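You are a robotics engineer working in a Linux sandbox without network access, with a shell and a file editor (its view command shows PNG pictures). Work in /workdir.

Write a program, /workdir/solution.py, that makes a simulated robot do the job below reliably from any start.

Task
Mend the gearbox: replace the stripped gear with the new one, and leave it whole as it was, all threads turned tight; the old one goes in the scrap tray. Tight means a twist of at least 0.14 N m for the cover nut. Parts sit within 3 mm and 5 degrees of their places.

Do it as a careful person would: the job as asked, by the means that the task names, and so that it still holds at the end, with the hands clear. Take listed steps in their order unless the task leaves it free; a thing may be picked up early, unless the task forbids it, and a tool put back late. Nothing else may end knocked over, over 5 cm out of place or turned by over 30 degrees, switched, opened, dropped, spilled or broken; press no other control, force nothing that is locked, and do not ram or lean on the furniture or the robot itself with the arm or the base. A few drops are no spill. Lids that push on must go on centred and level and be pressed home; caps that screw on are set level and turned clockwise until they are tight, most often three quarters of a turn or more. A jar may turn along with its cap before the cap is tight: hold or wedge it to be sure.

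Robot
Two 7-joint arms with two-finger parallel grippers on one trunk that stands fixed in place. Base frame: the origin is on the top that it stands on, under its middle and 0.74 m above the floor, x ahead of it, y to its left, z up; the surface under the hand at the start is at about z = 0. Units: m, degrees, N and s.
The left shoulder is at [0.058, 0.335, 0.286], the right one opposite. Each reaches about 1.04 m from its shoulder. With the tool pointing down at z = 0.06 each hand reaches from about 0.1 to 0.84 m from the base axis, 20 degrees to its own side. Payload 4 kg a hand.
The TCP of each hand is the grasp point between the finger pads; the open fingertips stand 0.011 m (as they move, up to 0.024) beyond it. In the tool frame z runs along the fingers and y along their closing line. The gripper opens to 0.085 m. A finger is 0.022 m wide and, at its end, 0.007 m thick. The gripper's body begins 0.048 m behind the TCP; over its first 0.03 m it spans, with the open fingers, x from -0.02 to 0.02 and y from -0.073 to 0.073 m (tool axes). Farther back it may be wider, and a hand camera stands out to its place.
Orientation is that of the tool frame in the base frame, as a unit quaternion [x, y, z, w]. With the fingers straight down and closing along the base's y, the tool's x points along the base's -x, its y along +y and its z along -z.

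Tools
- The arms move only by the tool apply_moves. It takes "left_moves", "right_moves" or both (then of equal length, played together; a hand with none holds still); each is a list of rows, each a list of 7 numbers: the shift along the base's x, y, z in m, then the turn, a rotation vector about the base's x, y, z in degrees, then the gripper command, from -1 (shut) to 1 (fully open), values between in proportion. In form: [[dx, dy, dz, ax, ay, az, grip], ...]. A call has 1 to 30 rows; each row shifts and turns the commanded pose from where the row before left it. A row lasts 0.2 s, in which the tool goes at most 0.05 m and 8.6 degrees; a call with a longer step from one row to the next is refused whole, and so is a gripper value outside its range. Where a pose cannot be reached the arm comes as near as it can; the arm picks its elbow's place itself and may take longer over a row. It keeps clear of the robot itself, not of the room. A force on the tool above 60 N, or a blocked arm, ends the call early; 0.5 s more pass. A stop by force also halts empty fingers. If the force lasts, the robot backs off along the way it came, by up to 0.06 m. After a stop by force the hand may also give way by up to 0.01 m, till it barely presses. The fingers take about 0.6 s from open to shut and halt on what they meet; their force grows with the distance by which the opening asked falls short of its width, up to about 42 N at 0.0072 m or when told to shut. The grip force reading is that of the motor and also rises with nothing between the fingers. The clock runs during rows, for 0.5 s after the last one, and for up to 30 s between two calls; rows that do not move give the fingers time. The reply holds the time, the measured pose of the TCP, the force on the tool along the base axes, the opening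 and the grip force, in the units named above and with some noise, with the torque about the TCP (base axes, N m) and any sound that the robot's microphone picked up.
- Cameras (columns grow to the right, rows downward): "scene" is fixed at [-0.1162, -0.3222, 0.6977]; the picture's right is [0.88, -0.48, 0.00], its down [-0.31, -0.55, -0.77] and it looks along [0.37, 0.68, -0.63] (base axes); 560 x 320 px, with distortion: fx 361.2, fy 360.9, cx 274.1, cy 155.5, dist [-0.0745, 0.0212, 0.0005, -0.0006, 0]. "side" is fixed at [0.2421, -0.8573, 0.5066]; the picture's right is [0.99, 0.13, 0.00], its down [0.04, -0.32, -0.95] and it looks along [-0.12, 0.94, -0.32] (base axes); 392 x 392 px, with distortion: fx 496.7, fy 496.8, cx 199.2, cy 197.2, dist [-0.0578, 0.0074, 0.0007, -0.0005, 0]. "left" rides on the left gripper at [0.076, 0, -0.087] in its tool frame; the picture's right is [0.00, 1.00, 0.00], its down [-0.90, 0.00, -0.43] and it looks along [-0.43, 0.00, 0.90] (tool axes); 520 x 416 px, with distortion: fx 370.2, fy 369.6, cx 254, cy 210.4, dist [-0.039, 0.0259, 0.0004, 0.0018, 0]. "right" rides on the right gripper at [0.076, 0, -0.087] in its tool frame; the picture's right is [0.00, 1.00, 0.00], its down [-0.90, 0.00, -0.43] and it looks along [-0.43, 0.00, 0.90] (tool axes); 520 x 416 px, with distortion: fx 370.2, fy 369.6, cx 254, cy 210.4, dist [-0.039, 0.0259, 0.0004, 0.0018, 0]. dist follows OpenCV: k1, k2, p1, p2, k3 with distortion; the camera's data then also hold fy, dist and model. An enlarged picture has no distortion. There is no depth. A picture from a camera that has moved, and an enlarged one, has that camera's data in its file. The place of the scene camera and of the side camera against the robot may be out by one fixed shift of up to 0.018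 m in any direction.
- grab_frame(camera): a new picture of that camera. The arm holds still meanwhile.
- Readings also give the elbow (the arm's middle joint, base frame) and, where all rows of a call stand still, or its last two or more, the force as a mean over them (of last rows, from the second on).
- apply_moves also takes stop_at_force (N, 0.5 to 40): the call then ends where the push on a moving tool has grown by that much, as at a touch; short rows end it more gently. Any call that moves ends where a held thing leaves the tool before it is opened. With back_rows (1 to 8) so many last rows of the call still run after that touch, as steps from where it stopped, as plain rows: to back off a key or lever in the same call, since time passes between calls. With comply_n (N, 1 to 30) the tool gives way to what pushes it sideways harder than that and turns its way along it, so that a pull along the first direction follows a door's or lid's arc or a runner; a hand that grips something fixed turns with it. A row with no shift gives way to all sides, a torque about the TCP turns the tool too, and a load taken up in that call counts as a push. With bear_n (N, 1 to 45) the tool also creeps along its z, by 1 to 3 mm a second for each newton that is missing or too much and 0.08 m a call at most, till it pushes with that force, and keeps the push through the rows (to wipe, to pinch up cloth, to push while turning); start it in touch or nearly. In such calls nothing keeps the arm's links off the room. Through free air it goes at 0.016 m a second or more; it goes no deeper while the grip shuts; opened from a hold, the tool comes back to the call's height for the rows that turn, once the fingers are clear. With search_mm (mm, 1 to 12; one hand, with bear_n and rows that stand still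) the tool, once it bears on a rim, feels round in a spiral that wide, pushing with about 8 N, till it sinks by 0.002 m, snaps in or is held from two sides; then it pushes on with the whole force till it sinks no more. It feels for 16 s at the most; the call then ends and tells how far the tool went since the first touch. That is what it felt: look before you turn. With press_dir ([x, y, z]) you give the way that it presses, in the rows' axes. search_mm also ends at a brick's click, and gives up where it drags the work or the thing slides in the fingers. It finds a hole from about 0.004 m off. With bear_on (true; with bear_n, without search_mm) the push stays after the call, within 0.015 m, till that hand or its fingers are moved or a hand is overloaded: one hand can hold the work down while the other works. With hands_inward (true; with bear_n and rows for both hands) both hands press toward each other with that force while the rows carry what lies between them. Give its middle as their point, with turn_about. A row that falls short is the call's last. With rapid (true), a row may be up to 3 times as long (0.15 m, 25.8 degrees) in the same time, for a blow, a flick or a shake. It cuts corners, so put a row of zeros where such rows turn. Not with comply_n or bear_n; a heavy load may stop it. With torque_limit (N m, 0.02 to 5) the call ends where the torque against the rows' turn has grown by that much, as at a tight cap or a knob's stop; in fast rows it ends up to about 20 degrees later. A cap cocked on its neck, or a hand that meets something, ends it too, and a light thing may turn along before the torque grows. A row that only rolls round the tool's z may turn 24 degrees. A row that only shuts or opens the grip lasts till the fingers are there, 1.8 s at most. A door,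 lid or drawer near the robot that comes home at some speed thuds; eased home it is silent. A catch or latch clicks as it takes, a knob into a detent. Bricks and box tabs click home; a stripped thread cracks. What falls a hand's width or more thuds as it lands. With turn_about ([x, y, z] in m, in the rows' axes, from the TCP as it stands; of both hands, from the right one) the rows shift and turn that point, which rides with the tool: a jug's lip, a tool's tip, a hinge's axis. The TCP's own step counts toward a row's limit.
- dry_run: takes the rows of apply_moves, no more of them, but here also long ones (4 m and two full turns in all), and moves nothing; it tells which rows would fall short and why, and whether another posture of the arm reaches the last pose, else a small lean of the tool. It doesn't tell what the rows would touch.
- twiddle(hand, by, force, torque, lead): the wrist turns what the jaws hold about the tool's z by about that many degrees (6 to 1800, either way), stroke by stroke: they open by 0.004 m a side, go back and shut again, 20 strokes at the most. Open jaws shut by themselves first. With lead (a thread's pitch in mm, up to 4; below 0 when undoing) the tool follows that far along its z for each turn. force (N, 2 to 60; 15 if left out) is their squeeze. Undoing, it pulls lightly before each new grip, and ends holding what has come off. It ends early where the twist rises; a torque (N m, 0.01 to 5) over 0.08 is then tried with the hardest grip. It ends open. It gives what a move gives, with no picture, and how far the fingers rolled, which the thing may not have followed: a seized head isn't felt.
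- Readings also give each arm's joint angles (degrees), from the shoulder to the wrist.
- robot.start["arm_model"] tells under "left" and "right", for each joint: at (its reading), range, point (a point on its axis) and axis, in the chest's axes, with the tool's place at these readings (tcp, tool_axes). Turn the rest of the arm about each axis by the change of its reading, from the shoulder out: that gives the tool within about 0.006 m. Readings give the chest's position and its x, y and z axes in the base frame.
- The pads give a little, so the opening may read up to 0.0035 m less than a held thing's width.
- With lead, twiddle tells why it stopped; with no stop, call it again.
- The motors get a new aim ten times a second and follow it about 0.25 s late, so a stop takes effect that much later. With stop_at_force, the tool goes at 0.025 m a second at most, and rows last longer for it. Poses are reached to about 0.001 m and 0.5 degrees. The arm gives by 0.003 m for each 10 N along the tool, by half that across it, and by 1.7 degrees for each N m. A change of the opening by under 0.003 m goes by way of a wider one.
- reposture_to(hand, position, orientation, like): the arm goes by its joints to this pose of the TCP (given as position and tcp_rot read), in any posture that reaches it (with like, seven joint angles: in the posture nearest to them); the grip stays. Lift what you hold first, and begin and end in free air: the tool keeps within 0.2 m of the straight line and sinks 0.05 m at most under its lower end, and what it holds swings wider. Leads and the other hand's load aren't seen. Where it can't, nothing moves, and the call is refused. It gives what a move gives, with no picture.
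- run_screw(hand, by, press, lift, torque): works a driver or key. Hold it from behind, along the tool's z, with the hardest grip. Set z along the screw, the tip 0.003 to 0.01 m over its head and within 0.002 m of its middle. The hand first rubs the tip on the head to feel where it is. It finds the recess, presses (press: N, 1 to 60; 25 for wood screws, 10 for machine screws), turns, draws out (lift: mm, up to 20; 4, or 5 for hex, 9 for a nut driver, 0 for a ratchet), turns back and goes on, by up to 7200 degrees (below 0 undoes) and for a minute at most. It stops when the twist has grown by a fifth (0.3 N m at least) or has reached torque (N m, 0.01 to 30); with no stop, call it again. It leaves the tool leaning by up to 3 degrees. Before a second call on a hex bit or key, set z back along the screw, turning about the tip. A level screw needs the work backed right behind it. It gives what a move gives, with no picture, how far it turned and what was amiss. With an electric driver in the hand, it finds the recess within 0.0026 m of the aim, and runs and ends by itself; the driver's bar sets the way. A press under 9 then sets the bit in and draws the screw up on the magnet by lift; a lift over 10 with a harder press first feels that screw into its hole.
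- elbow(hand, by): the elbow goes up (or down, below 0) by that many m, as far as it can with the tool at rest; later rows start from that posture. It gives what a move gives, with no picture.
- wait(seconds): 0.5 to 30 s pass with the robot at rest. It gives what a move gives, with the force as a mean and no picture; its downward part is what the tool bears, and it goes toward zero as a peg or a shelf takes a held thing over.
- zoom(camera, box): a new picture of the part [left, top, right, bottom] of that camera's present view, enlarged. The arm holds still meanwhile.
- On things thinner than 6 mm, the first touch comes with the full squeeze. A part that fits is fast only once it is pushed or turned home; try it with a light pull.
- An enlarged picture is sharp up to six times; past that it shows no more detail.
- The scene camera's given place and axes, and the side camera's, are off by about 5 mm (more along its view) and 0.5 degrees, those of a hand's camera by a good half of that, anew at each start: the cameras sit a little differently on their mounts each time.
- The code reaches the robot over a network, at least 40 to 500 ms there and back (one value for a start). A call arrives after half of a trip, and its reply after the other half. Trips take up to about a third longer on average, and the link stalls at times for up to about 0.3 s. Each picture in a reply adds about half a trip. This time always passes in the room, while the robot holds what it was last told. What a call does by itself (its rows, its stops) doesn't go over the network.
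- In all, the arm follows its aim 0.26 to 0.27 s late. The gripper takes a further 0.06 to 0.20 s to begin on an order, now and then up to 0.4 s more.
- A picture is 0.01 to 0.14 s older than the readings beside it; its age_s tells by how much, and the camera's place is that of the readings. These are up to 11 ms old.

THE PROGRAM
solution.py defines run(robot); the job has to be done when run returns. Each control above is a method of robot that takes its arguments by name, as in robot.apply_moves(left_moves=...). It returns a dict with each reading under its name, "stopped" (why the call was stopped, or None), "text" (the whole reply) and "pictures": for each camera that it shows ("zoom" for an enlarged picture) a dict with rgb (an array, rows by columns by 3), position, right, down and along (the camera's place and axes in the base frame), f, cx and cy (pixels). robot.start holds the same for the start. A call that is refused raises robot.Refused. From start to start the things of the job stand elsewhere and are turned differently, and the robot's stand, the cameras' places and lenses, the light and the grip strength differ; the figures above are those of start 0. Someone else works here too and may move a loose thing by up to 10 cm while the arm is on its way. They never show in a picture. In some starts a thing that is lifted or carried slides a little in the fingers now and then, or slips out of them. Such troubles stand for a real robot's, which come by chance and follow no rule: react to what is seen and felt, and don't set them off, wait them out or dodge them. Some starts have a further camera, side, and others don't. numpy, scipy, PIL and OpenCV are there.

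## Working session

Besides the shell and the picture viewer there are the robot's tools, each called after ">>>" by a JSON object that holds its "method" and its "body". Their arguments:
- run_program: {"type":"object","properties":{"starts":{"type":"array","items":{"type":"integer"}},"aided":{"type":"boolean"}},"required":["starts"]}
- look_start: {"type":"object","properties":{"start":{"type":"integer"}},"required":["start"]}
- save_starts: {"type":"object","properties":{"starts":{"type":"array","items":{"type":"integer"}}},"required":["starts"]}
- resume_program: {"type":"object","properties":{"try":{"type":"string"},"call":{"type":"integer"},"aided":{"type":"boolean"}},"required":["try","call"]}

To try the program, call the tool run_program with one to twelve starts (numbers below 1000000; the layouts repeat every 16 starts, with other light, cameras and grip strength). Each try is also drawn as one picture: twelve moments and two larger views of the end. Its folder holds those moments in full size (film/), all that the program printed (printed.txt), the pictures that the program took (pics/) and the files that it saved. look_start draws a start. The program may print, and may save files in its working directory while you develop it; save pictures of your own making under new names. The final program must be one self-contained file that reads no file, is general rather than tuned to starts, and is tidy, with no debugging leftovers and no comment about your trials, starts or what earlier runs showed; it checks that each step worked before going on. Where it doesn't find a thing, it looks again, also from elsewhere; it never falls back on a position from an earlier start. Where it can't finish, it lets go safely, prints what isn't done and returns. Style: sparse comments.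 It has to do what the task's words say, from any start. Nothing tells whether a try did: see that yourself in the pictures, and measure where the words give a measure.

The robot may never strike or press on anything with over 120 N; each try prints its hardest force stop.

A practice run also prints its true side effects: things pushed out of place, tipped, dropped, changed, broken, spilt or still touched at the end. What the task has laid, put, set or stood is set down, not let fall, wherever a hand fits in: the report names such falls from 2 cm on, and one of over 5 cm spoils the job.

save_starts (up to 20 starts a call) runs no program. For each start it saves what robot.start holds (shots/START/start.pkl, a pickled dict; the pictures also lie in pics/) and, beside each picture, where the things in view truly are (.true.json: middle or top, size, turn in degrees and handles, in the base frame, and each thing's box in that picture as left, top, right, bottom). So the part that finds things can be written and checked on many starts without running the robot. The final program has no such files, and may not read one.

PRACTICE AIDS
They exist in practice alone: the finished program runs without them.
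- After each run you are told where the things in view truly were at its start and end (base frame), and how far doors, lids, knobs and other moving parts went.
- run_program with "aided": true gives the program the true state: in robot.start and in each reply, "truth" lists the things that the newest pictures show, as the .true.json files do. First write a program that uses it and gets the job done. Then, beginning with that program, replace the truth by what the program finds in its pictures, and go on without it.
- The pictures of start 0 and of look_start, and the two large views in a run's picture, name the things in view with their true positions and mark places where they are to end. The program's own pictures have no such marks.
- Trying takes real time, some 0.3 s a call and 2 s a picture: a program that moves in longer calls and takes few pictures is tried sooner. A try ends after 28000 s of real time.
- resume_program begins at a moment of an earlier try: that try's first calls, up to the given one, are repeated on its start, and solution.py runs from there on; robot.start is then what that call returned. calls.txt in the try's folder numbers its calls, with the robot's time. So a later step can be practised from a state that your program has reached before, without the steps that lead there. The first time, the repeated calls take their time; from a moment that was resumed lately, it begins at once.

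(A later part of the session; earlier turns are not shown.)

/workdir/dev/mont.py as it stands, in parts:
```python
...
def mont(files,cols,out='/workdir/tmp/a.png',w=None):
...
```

```bash
cd /workdir && ls dev runs && cat dev/motion0.py && cat dev/e14.py && cat dev/mont.py
```

```text
dev:
e1.py
e10.py
e11.py
e12.py
e13.py
e14.py
e2.py
e3.py
e4.py
e5.py
e6.py
e7.py
e8.py
e9.py
lib0.py
mk.sh
mont.py
motion0.py
s1.py

runs:
002_start13
003_start13
004_start13
005_start13
006_start13
007_start13
008_start13
009_start13
010_start13
011_start13
012_start13
013_start13
014_start13
015_start13
016_start13
017_start13
018_start13
019_start0
019_start1
019_start2
019_start3
019_start4
019_start5
import math
import cv2
import numpy as np
from scipy.spatial.transform import Rotation

DOWN = np.diag([-1.0, 1.0, -1.0])
UP = np.array([0.0, 0.0, 1.0])
HUB = np.array([0.19, 0.13])
CELL = 0.004
MAP_LOW = np.array([-0.2, -0.3])
MAP_SHAPE = (190, 230)

class Trouble(Exception):
    pass

def turn(vector):
    return Rotation.from_rotvec(vector, degrees=True).as_matrix()

def attitude(yaw, lean=0.0):
    return turn([0, 0, yaw]) @ DOWN @ turn([0, lean, 0])

def tip_reach(width):
    return float(np.interp(width, [0.0, 0.02, 0.03, 0.04, 0.054, 0.07, 0.085],
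                           [0.0243, 0.0243, 0.0237, 0.0224, 0.0201, 0.0164, 0.0112]))

def box_points(x, y, z, step=0.008):
    axes = [np.linspace(a, b, max(2, int(abs(b - a) / step) + 2)) for a, b in (x, y, z)]
    return np.stack(np.meshgrid(*axes), -1).reshape(-1, 3)

def ring_points(radius, z, count=24):
    a = np.arange(count) * 2 * np.pi / count
    return np.stack([radius * np.cos(a), radius * np.sin(a), np.full(count, z)], 1)

def hand_points(width):
    tip, half = tip_reach(width), width / 2
    side = np.vstack([box_points((-0.011, 0.011), (half, half + 0.007), (tip - 0.006, tip), 0.005),
                      box_points((-0.011, 0.011), (half, half + 0.014), (tip - 0.035, tip - 0.009)),
                      box_points((-0.02, 0.02), (half, half + 0.03), (tip - 0.055, tip - 0.042)),
                      box_points((-0.02, 0.02), (0.0, 0.064 + 0.1 * width), (-0.08, -0.05), 0.012)])
    return np.vstack([side, side * [1, -1, 1],
                      box_points((0.03, 0.1), (-0.025, 0.025), (-0.12, -0.08), 0.015),
                      box_points((0.03, 0.085), (-0.048, 0.048), (-0.17, -0.14), 0.02)]
                     + [ring_points(0.047, -z) for z in np.arange(0.08, 0.37, 0.03)])

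class Terrain:
    def __init__(self):
        i, j = np.indices(MAP_SHAPE)
        self.xy = MAP_LOW + CELL * np.stack([i, j], -1)
        self.height = np.zeros(MAP_SHAPE, np.float32)
    def local(self, centre, yaw):
        return (self.xy - centre[:2]) @ turn([0, 0, yaw])[:2, :2]
    def add_box(self, centre, yaw, size, top):
        inside = (np.abs(self.local(centre, yaw)) <= np.array(size) / 2).all(-1)
        self.height[inside] = np.maximum(self.height[inside], top)
    def add_disc(self, centre, radius, top):
        inside = np.linalg.norm(self.xy - centre[:2], axis=-1) <= radius
        self.height[inside] = np.maximum(self.height[inside], top)
    def gap(self, points, margin):
        n = 2 * int(round(margin / CELL)) + 1
        grown = cv2.dilate(self.height, cv2.getStructuringElement(cv2.MORPH_ELLIPSE, (n, n)))
        index = np.clip(np.rint((points[..., :2] - MAP_LOW) / CELL).astype(int), 0, np.array(MAP_SHAPE) - 1)
        return (points[..., 2] - grown[index[..., 0], index[..., 1]]).min(-1)

class Arm:
    def __init__(self, robot):
        self.robot, self.reply = robot, robot.start
        self.model = robot.start.get("arm_model")
        self.command = 1.0
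        self._yaw = 0.0
        self.left_turn = robot.start["left_joint angles"][0]
    @property
    def p(self): return np.array(self.reply["right_position"], float)
    @property
    def R(self): return Rotation.from_quat(self.reply["right_tcp_rot"]).as_matrix()
    @property
    def yaw(self):
        y = self.R[:, 1]
        guess = self.reply["right_joint angles"][6] - 100.0
        return guess + (math.degrees(math.atan2(-y[0], y[1])) - guess + 180) % 360 - 180
    @property
    def lean(self): return -math.degrees(math.asin(self.R[2, 0])) * -1
    @property
    def width(self): return self.reply["right_grip_width"]
    def play(self, rows, **options):
        self.reply = self.robot.apply_moves(right_moves=[[float(v) for v in r] for r in rows], **options)
        self.command = rows[-1][6]
        return self.reply["stopped"]
    def still(self, count=1): return [[0, 0, 0, 0, 0, 0, self.command]] * count
    def grip(self, width):
        self.command = float(np.clip(width / 0.0425 - 1, -1, 1))
        self.play(self.still())
    def rows_through(self, poses, step=0.035, angle=8.0, roll=22.0):
        rows, last, R = [], np.r_[self.p, self.yaw, self.lean], self.R
        for pose in poses:
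            d = np.asarray(pose, float) - last
            pure = np.abs(d[:3]).max() < 1e-9 and abs(d[4]) < 1e-9 and rows
            n = max(1, math.ceil(max(np.linalg.norm(d[:3]) / step, np.hypot(d[3], d[4]) / (roll if pure else angle))))
            for k in range(1, n + 1):
                Q = attitude(*(last + d * k / n)[3:])
                rows.append([*(d[:3] / n), *Rotation.from_matrix(Q @ R.T).as_rotvec(degrees=True), self.command])
                R = Q
            last = last + d
        return rows
    def follow(self, poses, step=0.035, **options):
        rows = self.rows_through(poses, step)
        for k in range(0, len(rows), 30):
            if self.play(rows[k:k + 30], **options):
                return self.reply["stopped"]
    def reaches(self, poses):
        rows = self.rows_through(poses, 1.0, 60.0, 90.0)
        self.last_dry = self.robot.dry_run(right_moves=[[float(v) for v in r] for r in rows])["text"]
        return "fall short" not in self.last_dry
    def settle(self, pose, tolerance=0.0006, tries=4):
        for _ in range(tries):
            if np.linalg.norm(self.p - pose[:3]) < tolerance and abs(self.yaw - pose[3]) < 1 and abs(self.lean - pose[4]) < 0.7:
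                return
            self.follow([pose])
    def left_away(self, target):
        model = self.model["left"]
        base = np.array(model["point"][0])
        bearing = math.degrees(math.atan2(base[1] - target[1], base[0] - target[0])) % 360
        goal = -float(np.clip(bearing, 85, 170))
        n = math.ceil(abs(goal - self.left_turn) / 45)
        if abs(goal - self.left_turn) < 12: return
        for angle in np.linspace(self.left_turn, goal, n + 1)[1:]:
            joints = [float(angle), 15, 0, 80, 0, 85, -90]
            R, t = np.eye(3), np.array(self.reply["chest position"], float)
            for at, point, axis, value in zip(model["at"], model["point"], model["axis"], joints):
                Q = turn(np.array(axis) / np.linalg.norm(axis) * (value - at))
                t, R = t + R @ (point - Q @ point), R @ Q
            quat = Rotation.from_matrix(R @ np.array(model["tool_axes"]).T).as_quat()
            self.reply = self.robot.reposture_to(hand="left", position=(R @ model["tcp"] + t).tolist(), orientation=quat.tolist(), like=joints)
        self.left_turn = goal
import pickle,time
def things(r):
    t=r.get('truth') or []
    return t['things'] if isinstance(t,dict) else t
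def run(robot):
    a=Arm(robot); known={}; pics={}; t00=time.time()
    def upd(r=None):
        for x in things(r or a.reply):
            if 'centre' in x: known[x['name']]=x
    upd(robot.start)
    def pic(name,cam='right',box=None):
        r=robot.grab_frame(camera=cam) if box is None else robot.zoom(camera=cam,box=[int(b) for b in box]); upd(r)
        p=dict(r['pictures'][cam if box is None else 'zoom']); p.update(tcp=a.p,R=a.R,truth=dict(known),w=a.width); pics[name]=p
        pickle.dump(pics,open('pics.pkl','wb'))
    def zoom(name,P,half):
        v=(a.R.T@(np.array(P)-a.p)-[0.076,0,-0.087])@np.array([[0,1,0],[-0.903,0,-0.4296],[-0.4296,0,0.903]]).T
        u0=254+370*v[0]/v[2]; v0=210+370*v[1]/v[2]; h=370*half/v[2]
        pic(name,'right',[max(0,u0-h*1.25),max(0,v0-h),min(520,u0+h*1.25),min(416,v0+h)])
    def log(tag):
        upd(); g=known.get('new gear'); c=np.array(g['centre'])
        print(tag,'t%.0f'%a.reply['time_s'],np.round(a.p,3),'%.0f %.0f'%(a.yaw,a.lean),'w',a.width,'gf',a.reply['right_grasp_force'],'gear',c,g['yaw'],g['tilt'],'in hand',np.round(1000*a.R.T@(c-a.p)),'tray',known.get('scrap tray',{}).get('centre'),a.reply['stopped'] or '',[x for x in a.reply['text'].split('\n') if 'sound' in x or 'hear' in x])
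    a.left_away([0.16,0.23])
    a.follow([[0.25,0.05,max(0.31,a.p[2]),0,0],[0.21,0.08,0.28,0,0],[0.21,0.08,0.28,-180,0],[0.22,0.02,0.28,-180,8]]); pic('s0'); 
    a.follow([[0.22,0.24,0.28,-180,8]]); pic('s1')
    a.follow([[0.20,0.12,0.28,-255,8]]); pic('s2'); log('survey')
    b=np.array(known['gear cover']['centre'])
    for k,(yw,le,z) in enumerate(((-270,0,0.13),(-225,-15,0.13),(-180,0,0.13),(-180,20,0.15))):
        a.follow([[b[0]+0.005,b[1],z,yw,le]]); pic('b%d'%k); zoom('bz%d'%k,b,0.05)
    T=Terrain(); L=known['gearbox leaflet']
    loc=T.local(np.array(L['centre']),L['yaw']); T.height=np.where((abs(loc[...,0])<0.21)&(abs(loc[...,1])<0.0965),np.minimum(0.27,(loc[...,1]+0.0965)*2.0),0).astype(np.float32)
    T.add_box(b,-90,(0.14,0.07),0.025); T.add_box(b,-90,(0.1,0.06),0.088)
    if 'scrap tray' in known: x=known['scrap tray']; T.add_box(np.array(x['centre']),x['yaw'],(0.1,0.085),0.026)
    a.grip(0.03); a.follow([[*HUB,0.17,-225,0]])
    for attempt in range(3):
        log('plan'); g=np.array(known['new gear']['centre']); 
        if known['new gear']['tilt']>10: break
        a.left_away(g) if np.hypot(g[0]-0.06,g[1]-0.33)<0.24 else None
        found=None; n=0
        for le in (0,-15,-25,15):
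            for yw in (-270,-225,-180,-255,-240,-210,-195,-150,-120,-90):
                R=attitude(yw,le); p=np.array([g[0],g[1],0.042])-R[:,2]*(0.024-0.006)
                if T.gap(hand_points(0.03)@R.T+p,0.008)<0.004: continue
                route=[[*HUB,0.17,yw,0],[*HUB,0.17,yw,le],[p[0],p[1],0.15,yw,le],[*(p+[0,0,0.04]),yw,le]]; n+=1
                if a.reaches(route+[[*p,yw,le]]): found=route; break
            if found: break
        print('plan',yw,le,n,bool(found))
        if not found: break
        a.follow(found); zoom('g%d'%attempt,g,0.04); pic('gw%d'%attempt); log('above')
        if np.linalg.norm(np.array(known['new gear']['centre'])-g)>0.003:
            a.follow([[*a.p[:2],0.15,yw,le],[*HUB,0.17,yw,le]]); continue
        a.settle(np.r_[p+[0,0,0.02],yw,le],0.001); a.follow([[*p,yw,le]],0.01); a.settle(np.r_[p,yw,le]); log('at')
        a.grip(0.0); log('grip'); zoom('h0',g+[0,0,0.005],0.03)
        a.follow([[*(p+[0,0,0.02]),yw,le]],0.01); log('lift')
        a.follow([[p[0],p[1],0.15,yw,le]]); log('up')
        for k in range(3):
            a.follow([[0.2,0.1,0.16,yw,le]]); log('c'); 
            if a.width<0.005: break
            zoom('h%d'%(k+1),a.p+a.R[:,2]*0.03,0.03)
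            a.follow([[p[0],p[1],0.15,yw,le]]); log('c')
        if a.width>0.005:
            a.follow([[*(p+[0,0,0.015]),yw,le]]); a.follow([[*(p-[0,0,0.005]),yw,le]],0.002,stop_at_force=3); log('set'); a.grip(0.03); a.follow([[p[0],p[1],0.15,yw,le]]); log('rel')
        break
    a.follow([[*a.p[:2],0.2,a.yaw,a.lean],[0.21,0.15,0.28,-180,8]]); pic('e'); log('end'); print('real',time.time()-t00)
import sys,cv2,numpy as np
def mont(files,cols,out='/workdir/tmp/a.png',w=None):
    ims=[cv2.imread(f) if isinstance(f,str) else f for f in files]
    ims=[i for i in ims if i is not None]
    if w: ims=[cv2.resize(i,(w,int(i.shape[0]*w/i.shape[1])),interpolation=cv2.INTER_AREA) for i in ims]
    W=max(i.shape[1] for i in ims);Hh=max(i.shape[0] for i in ims)
    rows=(len(ims)+cols-1)//cols
    o=np.zeros((rows*Hh,cols*W,3),np.uint8)
    for k,i in enumerate(ims):
        r,c=divmod(k,cols); o[r*Hh:r*Hh+i.shape[0],c*W:c*W+i.shape[1]]=i
    cv2.imwrite(out,o)
if __name__=='__main__':
    mont(sys.argv[3:],int(sys.argv[1]),w=int(sys.argv[2]) or None)
```

```bash
cd /workdir && cat > dev/pk.py <<'EOF'
import sys,pickle,cv2,glob
sys.path.insert(0,'/workdir/dev')
from mont import mont
# pk.py cols width run_glob names...
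cols,w=int(sys.argv[1]),int(sys.argv[2]) or None
ims=[]
for d in sorted(glob.glob('/workdir/runs/'+sys.argv[3]),key=lambda s:(len(s),s)):
    P=pickle.load(open(d+'/pics.pkl','rb'))
    for n in sys.argv[4:]:
        if n in P:
            im=P[n]['rgb'][...,::-1].copy(); cv2.putText(im,d.split('start')[-1]+' '+n,(4,16),0,0.55,(0,255,255),1); ims.append(im)
mont(ims,cols,w=w)
EOF
python3 dev/pk.py 3 0 '019_start[012]' s0 s1 s2
```

```text
(no output)
```

View /workdir/tmp/a.png

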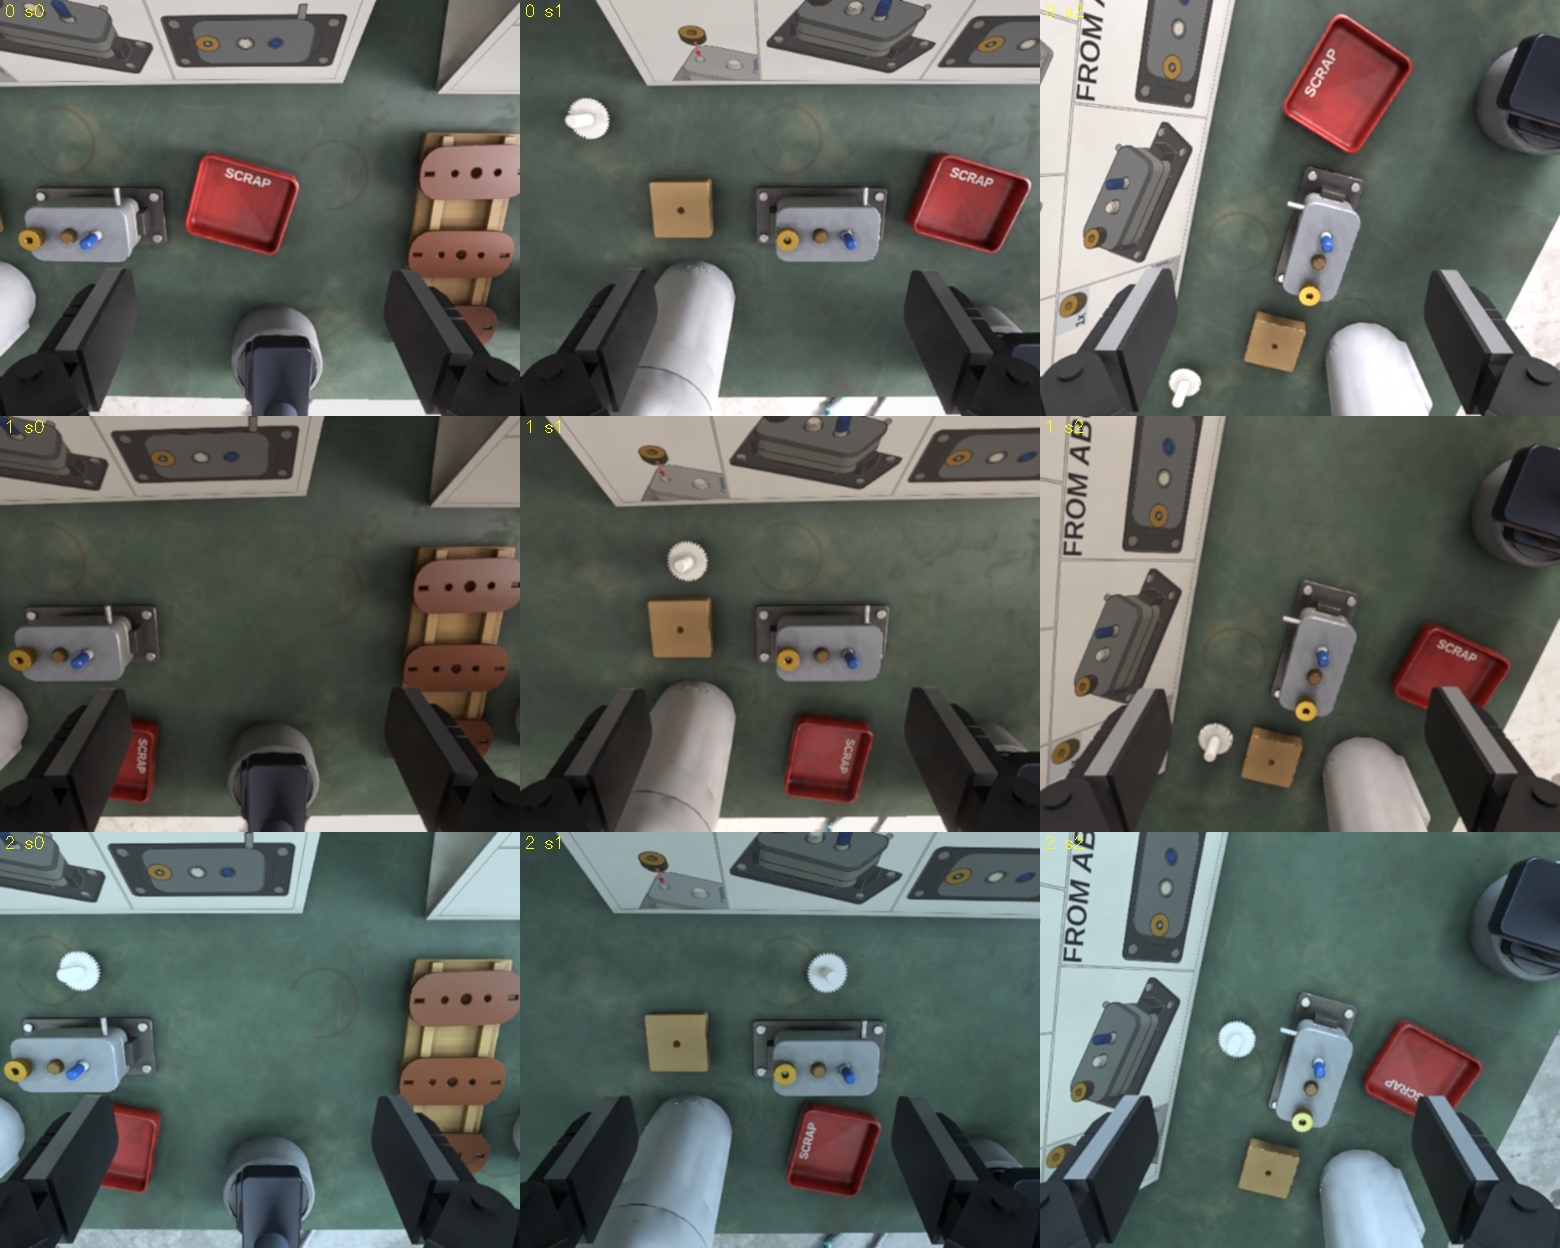

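```bash
cd /workdir && python3 dev/pk.py 3 0 '019_start[345]' s0 s1 s2 && cp tmp/a.png tmp/b.png && python3 dev/pk.py 4 390 '019_start[014]' bz0 bz1 bz2 bz3 g0 h0 h1 h3
```

```text
(no output)
```

View /workdir/tmp/b.png

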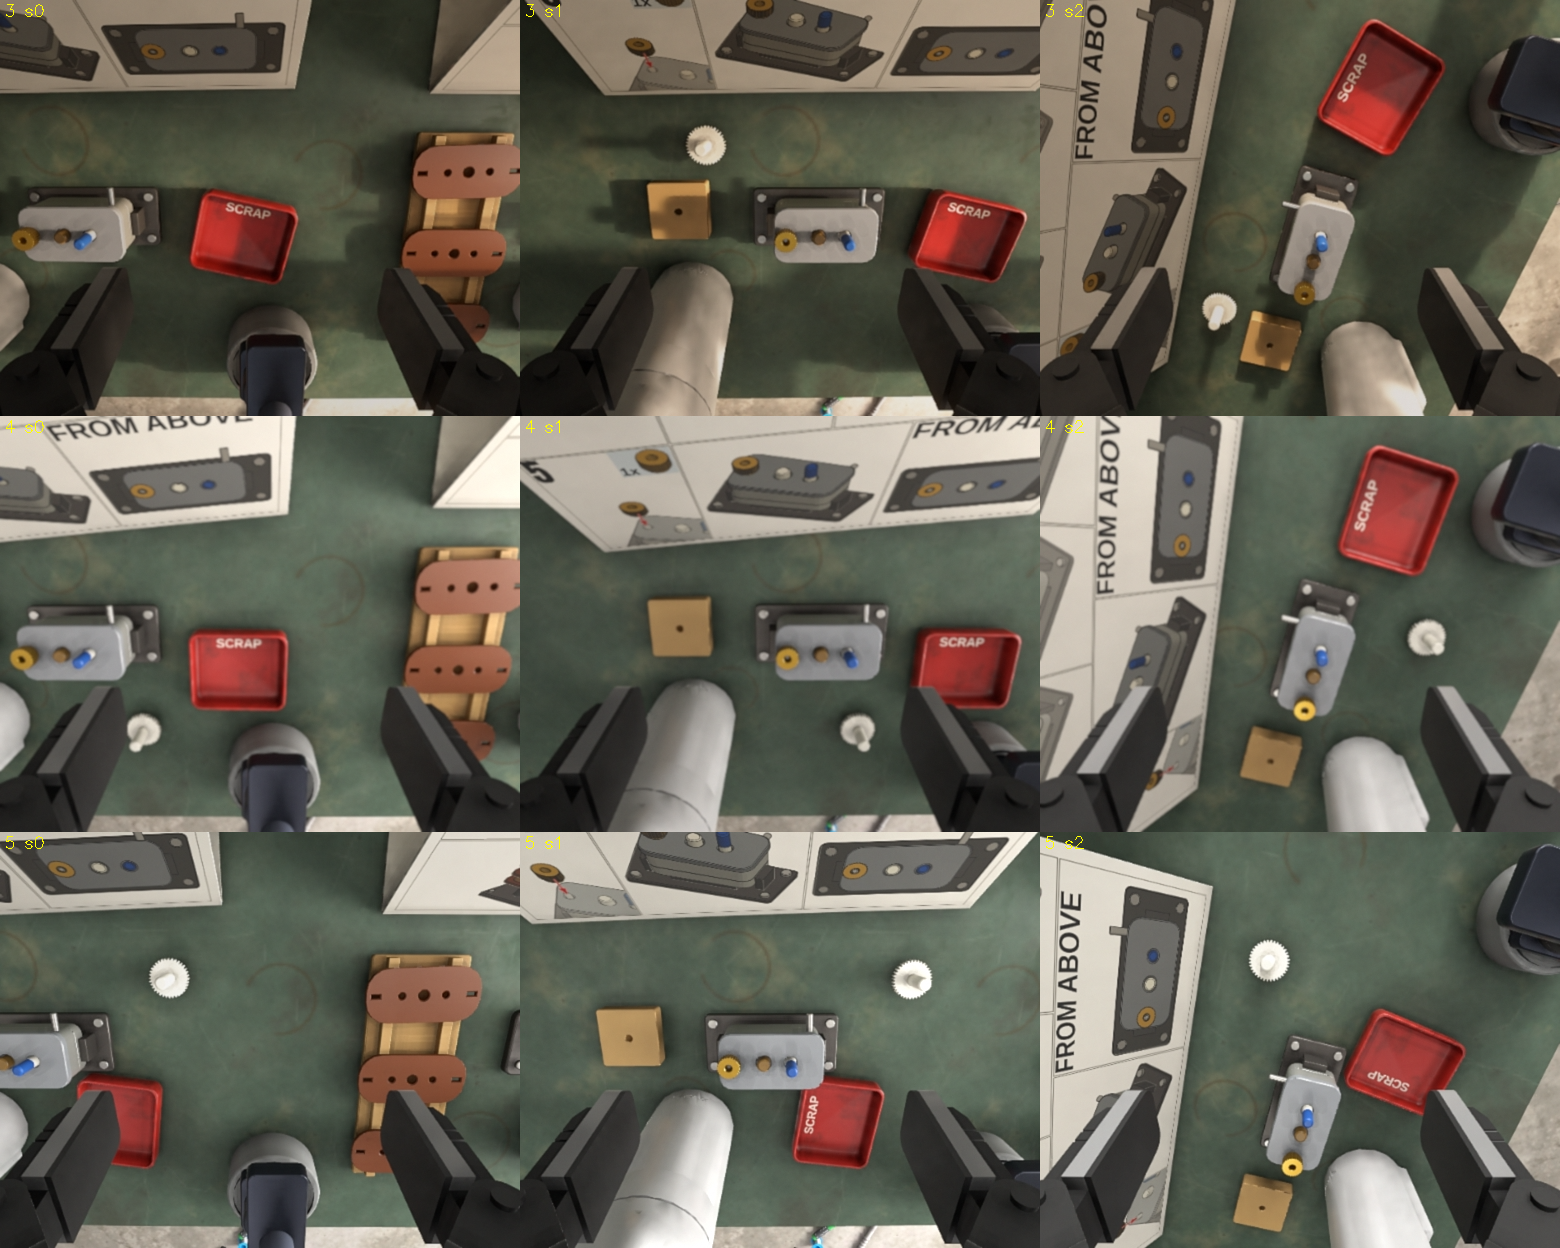

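View /workdir/tmp/a.png

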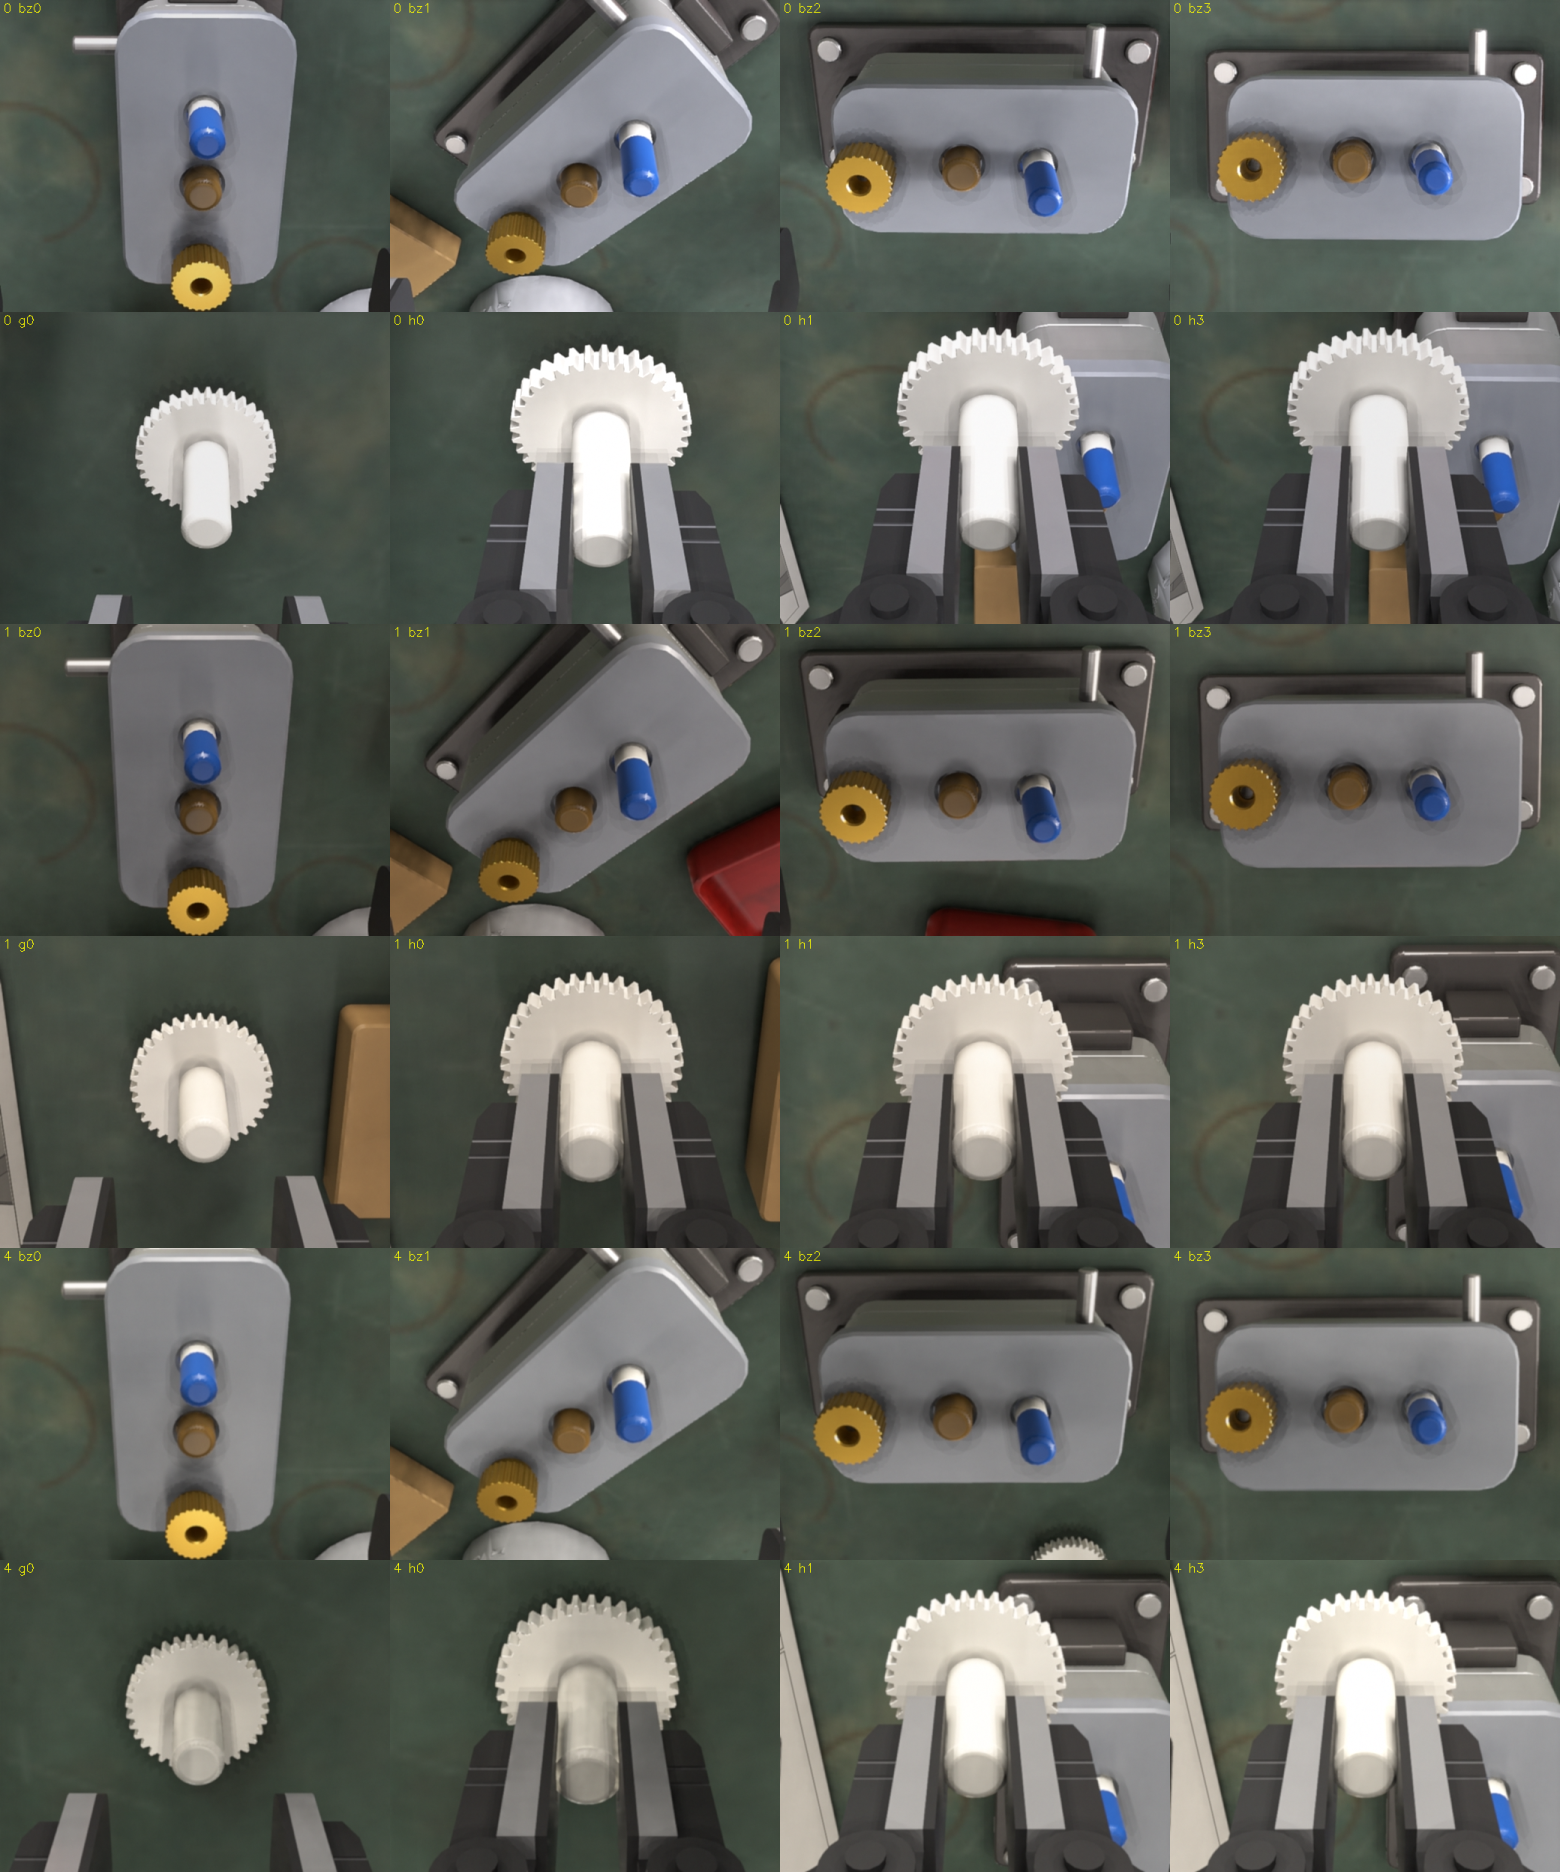

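```bash
cd /workdir && python3 - <<'EOF'
import pickle,json,glob
P=pickle.load(open('runs/019_start0/pics.pkl','rb'))
for k,v in P['h1']['truth'].items(): print(v)
print({k:v for k,v in P['h1'].items() if k not in('rgb','truth')})
print({k:v for k,v in P['s0'].items() if k not in('rgb','truth')})
for s in range(16):
    d={}
    for f in glob.glob(f'shots/{s}/**/*.true.json',recursive=True):
        t=json.load(open(f)); t=t['things'] if isinstance(t,dict) else t
        for x in t:
            if 'centre' in x: d[x['name']]=x
    print(s,*[(n[:9],[round(c,3) for c in d[n]['centre']],d[n]['yaw']) for n in ('gear cover','new gear','scrap tray','gearbox leaflet') if n in d])
EOF
ls runs/018_start13 runs/019_start0; cat dev/e13.py
```

```text
{'name': 'new gear', 'centre': [0.197, 0.106, 0.126], 'size': [0.036, 0.036, 0.048], 'yaw': -95.0, 'tilt': 0, 'foot_top_z': [0.102, 0.15]}
{'name': 'clutch spindle', 'centre': [0.16, 0.173, 0.057], 'size': [0.027, 0.027, 0.059], 'yaw': -90.0, 'tilt': 0, 'foot_top_z': [0.027, 0.086]}
{'name': 'gear cover', 'centre': [0.16, 0.19, 0.058], 'size': [0.096, 0.054, 0.008], 'yaw': -90.0, 'tilt': 0, 'foot_top_z': [0.054, 0.062]}
{'name': 'cover nut', 'centre': [0.16, 0.228, 0.069], 'size': [0.02, 0.02, 0.014], 'yaw': -90.0, 'tilt': 0, 'foot_top_z': [0.062, 0.076]}
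{'name': 'stripped gear', 'centre': [0.16, 0.197, 0.046], 'size': [0.036, 0.036, 0.048], 'yaw': -90.0, 'tilt': 0, 'foot_top_z': [0.022, 0.07]}
{'name': 'gearbox leaflet', 'centre': [0.391, 0.153, 0.133], 'size': [0.42, 0.193, 0.265], 'yaw': -89.0, 'tilt': 0, 'foot_top_z': [0.0, 0.265]}
{'name': 'scrap tray', 'centre': [0.177, 0.039, 0.013], 'size': [0.1, 0.085, 0.025], 'yaw': -106.0, 'tilt': 0, 'foot_top_z': [0.0, 0.025]}
{'name': 'former cheek', 'centre': [0.125, -0.192, 0.02], 'size': [0.11, 0.054, 0.005], 'yaw': -90.0, 'tilt': 0, 'foot_top_z': [0.017, 0.022]}
{'name': 'cheek rest', 'centre': [0.125, -0.192, 0.009], 'size': [0.096, 0.25, 0.017], 'yaw': -90.0, 'tilt': 0, 'foot_top_z': [0.0, 0.017]}
{'name': 'gear block', 'centre': [0.17, 0.335, 0.009], 'size': [0.06, 0.06, 0.018], 'yaw': -90.0, 'tilt': 0, 'foot_top_z': [0.0, 0.018]}
{'name': 'coil former leaflet', 'centre': [0.384, -0.36, 0.133], 'size': [0.42, 0.193, 0.265], 'yaw': -90.0, 'tilt': 0, 'foot_top_z': [0.0, 0.265]}
{'position': array([0.199 , 0.0056, 0.2247]), 'right': array([-1.0e+00,  8.0e-04,  3.6e-03]), 'down': array([0.003 , 0.7624, 0.6472]), 'along': array([-0.0023,  0.6472, -0.7624]), 'f': 951.6, 'cx': 261.8, 'cy': 83.8, 'age_s': 0.043, 'tcp': array([0.1973, 0.1008, 0.1608]), 'R': array([[-3.68098650e-04, -9.99995999e-01, -2.80475167e-03],
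       [-9.66134924e-01, -3.68098650e-04,  2.58037154e-01],
       [-2.58037154e-01,  2.80475167e-03, -9.66130923e-01]]), 'w': 0.0118}
{'position': array([0.2856, 0.0213, 0.3756]), 'right': array([-0.0018, -1.    , -0.0059]), 'down': array([-9.532e-01, -1.000e-04,  3.023e-01]), 'along': array([-0.3023,  0.0061, -0.9532]), 'f': 370.2, 'cx': 254.0, 'cy': 210.4, 'fy': 369.6, 'dist': array([-0.039 ,  0.0259,  0.0004,  0.0018,  0.    ]), 'model': 'radial', 'age_s': 0.034, 'tcp': array([0.2199, 0.0211, 0.2793]), 'R': array([[ 0.99048338, -0.00158077,  0.13762334],
       [-0.00240813, -0.99998002,  0.00584547],
       [ 0.13761135, -0.00612126, -0.99046739]]), 'w': 0.0849}
0 ('gear cove', [0.16, 0.19, 0.058], -90.0) ('new gear', [0.262, 0.419, 0.024], -95.0) ('scrap tra', [0.177, 0.039, 0.013], -106.0) ('gearbox l', [0.391, 0.153, 0.133], -89.0)
1 ('gear cove', [0.16, 0.19, 0.058], -90.0) ('new gear', [0.239, 0.323, 0.024], 78.0) ('gearbox l', [0.39, 0.182, 0.133], -89.0)
2 ('gear cove', [0.16, 0.19, 0.058], -90.0) ('new gear', [0.241, 0.186, 0.024], 70.0) ('scrap tra', [0.044, 0.172, 0.013], -12.0) ('gearbox l', [0.391, 0.178, 0.133], -90.0)
3 ('gear cove', [0.16, 0.19, 0.058], -90.0) ('new gear', [0.238, 0.304, 0.024], 177.0) ('scrap tra', [0.141, 0.032, 0.013], -103.0) ('gearbox l', [0.384, 0.193, 0.133], -89.0)
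4 ('gear cove', [0.16, 0.19, 0.058], -90.0) ('new gear', [0.05, 0.146, 0.024], -16.0) ('scrap tra', [0.123, 0.037, 0.013], -91.0) ('gearbox l', [0.36, 0.206, 0.133], -85.0)
5 ('gear cove', [0.16, 0.24, 0.058], -90.0) ('new gear', [0.229, 0.102, 0.024], -15.0) ('gearbox l', [0.385, 0.264, 0.133], -88.0)
6 ('gear cove', [0.16, 0.19, 0.058], -90.0) ('new gear', [0.249, 0.389, 0.024], -141.0) ('scrap tra', [0.209, 0.003, 0.013], -124.0) ('gearbox l', [0.389, 0.204, 0.133], -90.0)
7 ('gear cove', [0.16, 0.19, 0.058], -90.0) ('new gear', [0.085, 0.101, 0.024], -32.0) ('scrap tra', [0.168, -0.001, 0.013], -79.0) ('gearbox l', [0.379, 0.157, 0.133], -90.0)
8 ('gear cove', [0.16, 0.19, 0.058], -90.0) ('new gear', [0.242, 0.301, 0.024], -83.0) ('scrap tra', [0.175, 0.06, 0.013], 11.0) ('gearbox l', [0.384, 0.19, 0.133], -90.0)
9 ('gear cove', [0.16, 0.19, 0.058], -90.0) ('new gear', [0.041, 0.111, 0.024], -163.0) ('scrap tra', [0.14, 0.022, 0.013], -74.0) ('gearbox l', [0.36, 0.202, 0.133], -92.0)
10 ('gear cove', [0.16, 0.19, 0.058], -90.0) ('new gear', [0.064, 0.218, 0.024], -33.0) ('scrap tra', [0.126, 0.012, 0.013], -117.0) ('gearbox l', [0.356, 0.119, 0.133], -91.0)
11 ('gear cove', [0.16, 0.19, 0.058], -90.0) ('new gear', [0.081, 0.05, 0.024], -161.0) ('scrap tra', [0.196, 0.071, 0.013], -80.0) ('gearbox l', [0.362, 0.207, 0.133], -89.0)
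12 ('gear cove', [0.16, 0.19, 0.058], -90.0) ('new gear', [0.264, 0.421, 0.024], 65.0) ('scrap tra', [0.189, 0.03, 0.013], -87.0) ('gearbox l', [0.354, 0.138, 0.133], -93.0)
13 ('gear cove', [0.16, 0.19, 0.058], -90.0) ('new gear', [0.245, 0.164, 0.024], -144.0) ('scrap tra', [0.169, 0.017, 0.013], -91.0) ('gearbox l', [0.384, 0.19, 0.133], -90.0)
14 ('gear cove', [0.16, 0.19, 0.058], -90.0) ('new gear', [0.066, 0.245, 0.024], -143.0) ('scrap tra', [0.121, 0.0, 0.013], -64.0) ('gearbox l', [0.367, 0.194, 0.133], -88.0)
15 ('gear cove', [0.16, 0.19, 0.058], -90.0) ('new gear', [0.06, 0.141, 0.024], 34.0) ('scrap tra', [0.13, 0.023, 0.013], -67.0) ('gearbox l', [0.362, 0.169, 0.133], -96.0)
runs/018_start13:
calls.txt
film
film.png
printed.txt
solution.py

runs/019_start0:
calls.txt
film
film.png
pics
pics.pkl
printed.txt
solution.py
def G(w): return 2*w/0.085-1
def run(robot):
    h=H(robot); N=['cover nut']; h.g=G(0.026)
    Z=lambda g:[0,0,0,0,0,0,g]
    h.grip(0.026); sh(h,'b',N)
    h.fine([0.16,0.228,0.088],ori(-170),tol=0.0006)
    for k in range(5):
        h.last=robot.twiddle(hand='right',by=180,force=30,lead=1.0,torque=0.16); sh(h,'tw',N)
        if h.last['stopped']: break
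    for tq in (0.2,0.3):
        h.fine([0.16,0.228,0.088],ori(-170),tol=0.0006)
        h.last=robot.twiddle(hand='right',by=60,force=30,lead=1.0,torque=tq); sh(h,'tw %.1f'%tq,N)
    for sp in (2,8,20):
        h.grip(0.026); h.fine([0.16,0.228,0.088],ori(-140),tol=0.0006); h.rows([Z(-1)]); print(h.last['right_grasp_force'])
        for k in range(3):
            h.rows([[0,0,0,0,0,-sp,-1]]*(2 if sp>10 else 4)); sh(h,'  sp%d'%sp,N)
    h.grip(0.026); h.fine([0.16,0.228,0.088],ori(-200),tol=0.0006); h.rows([Z(-1)])
    for k in range(8):
        h.rows([[0,0,0,0,0,2,-1]]*3); sh(h,'  undo',N)
```

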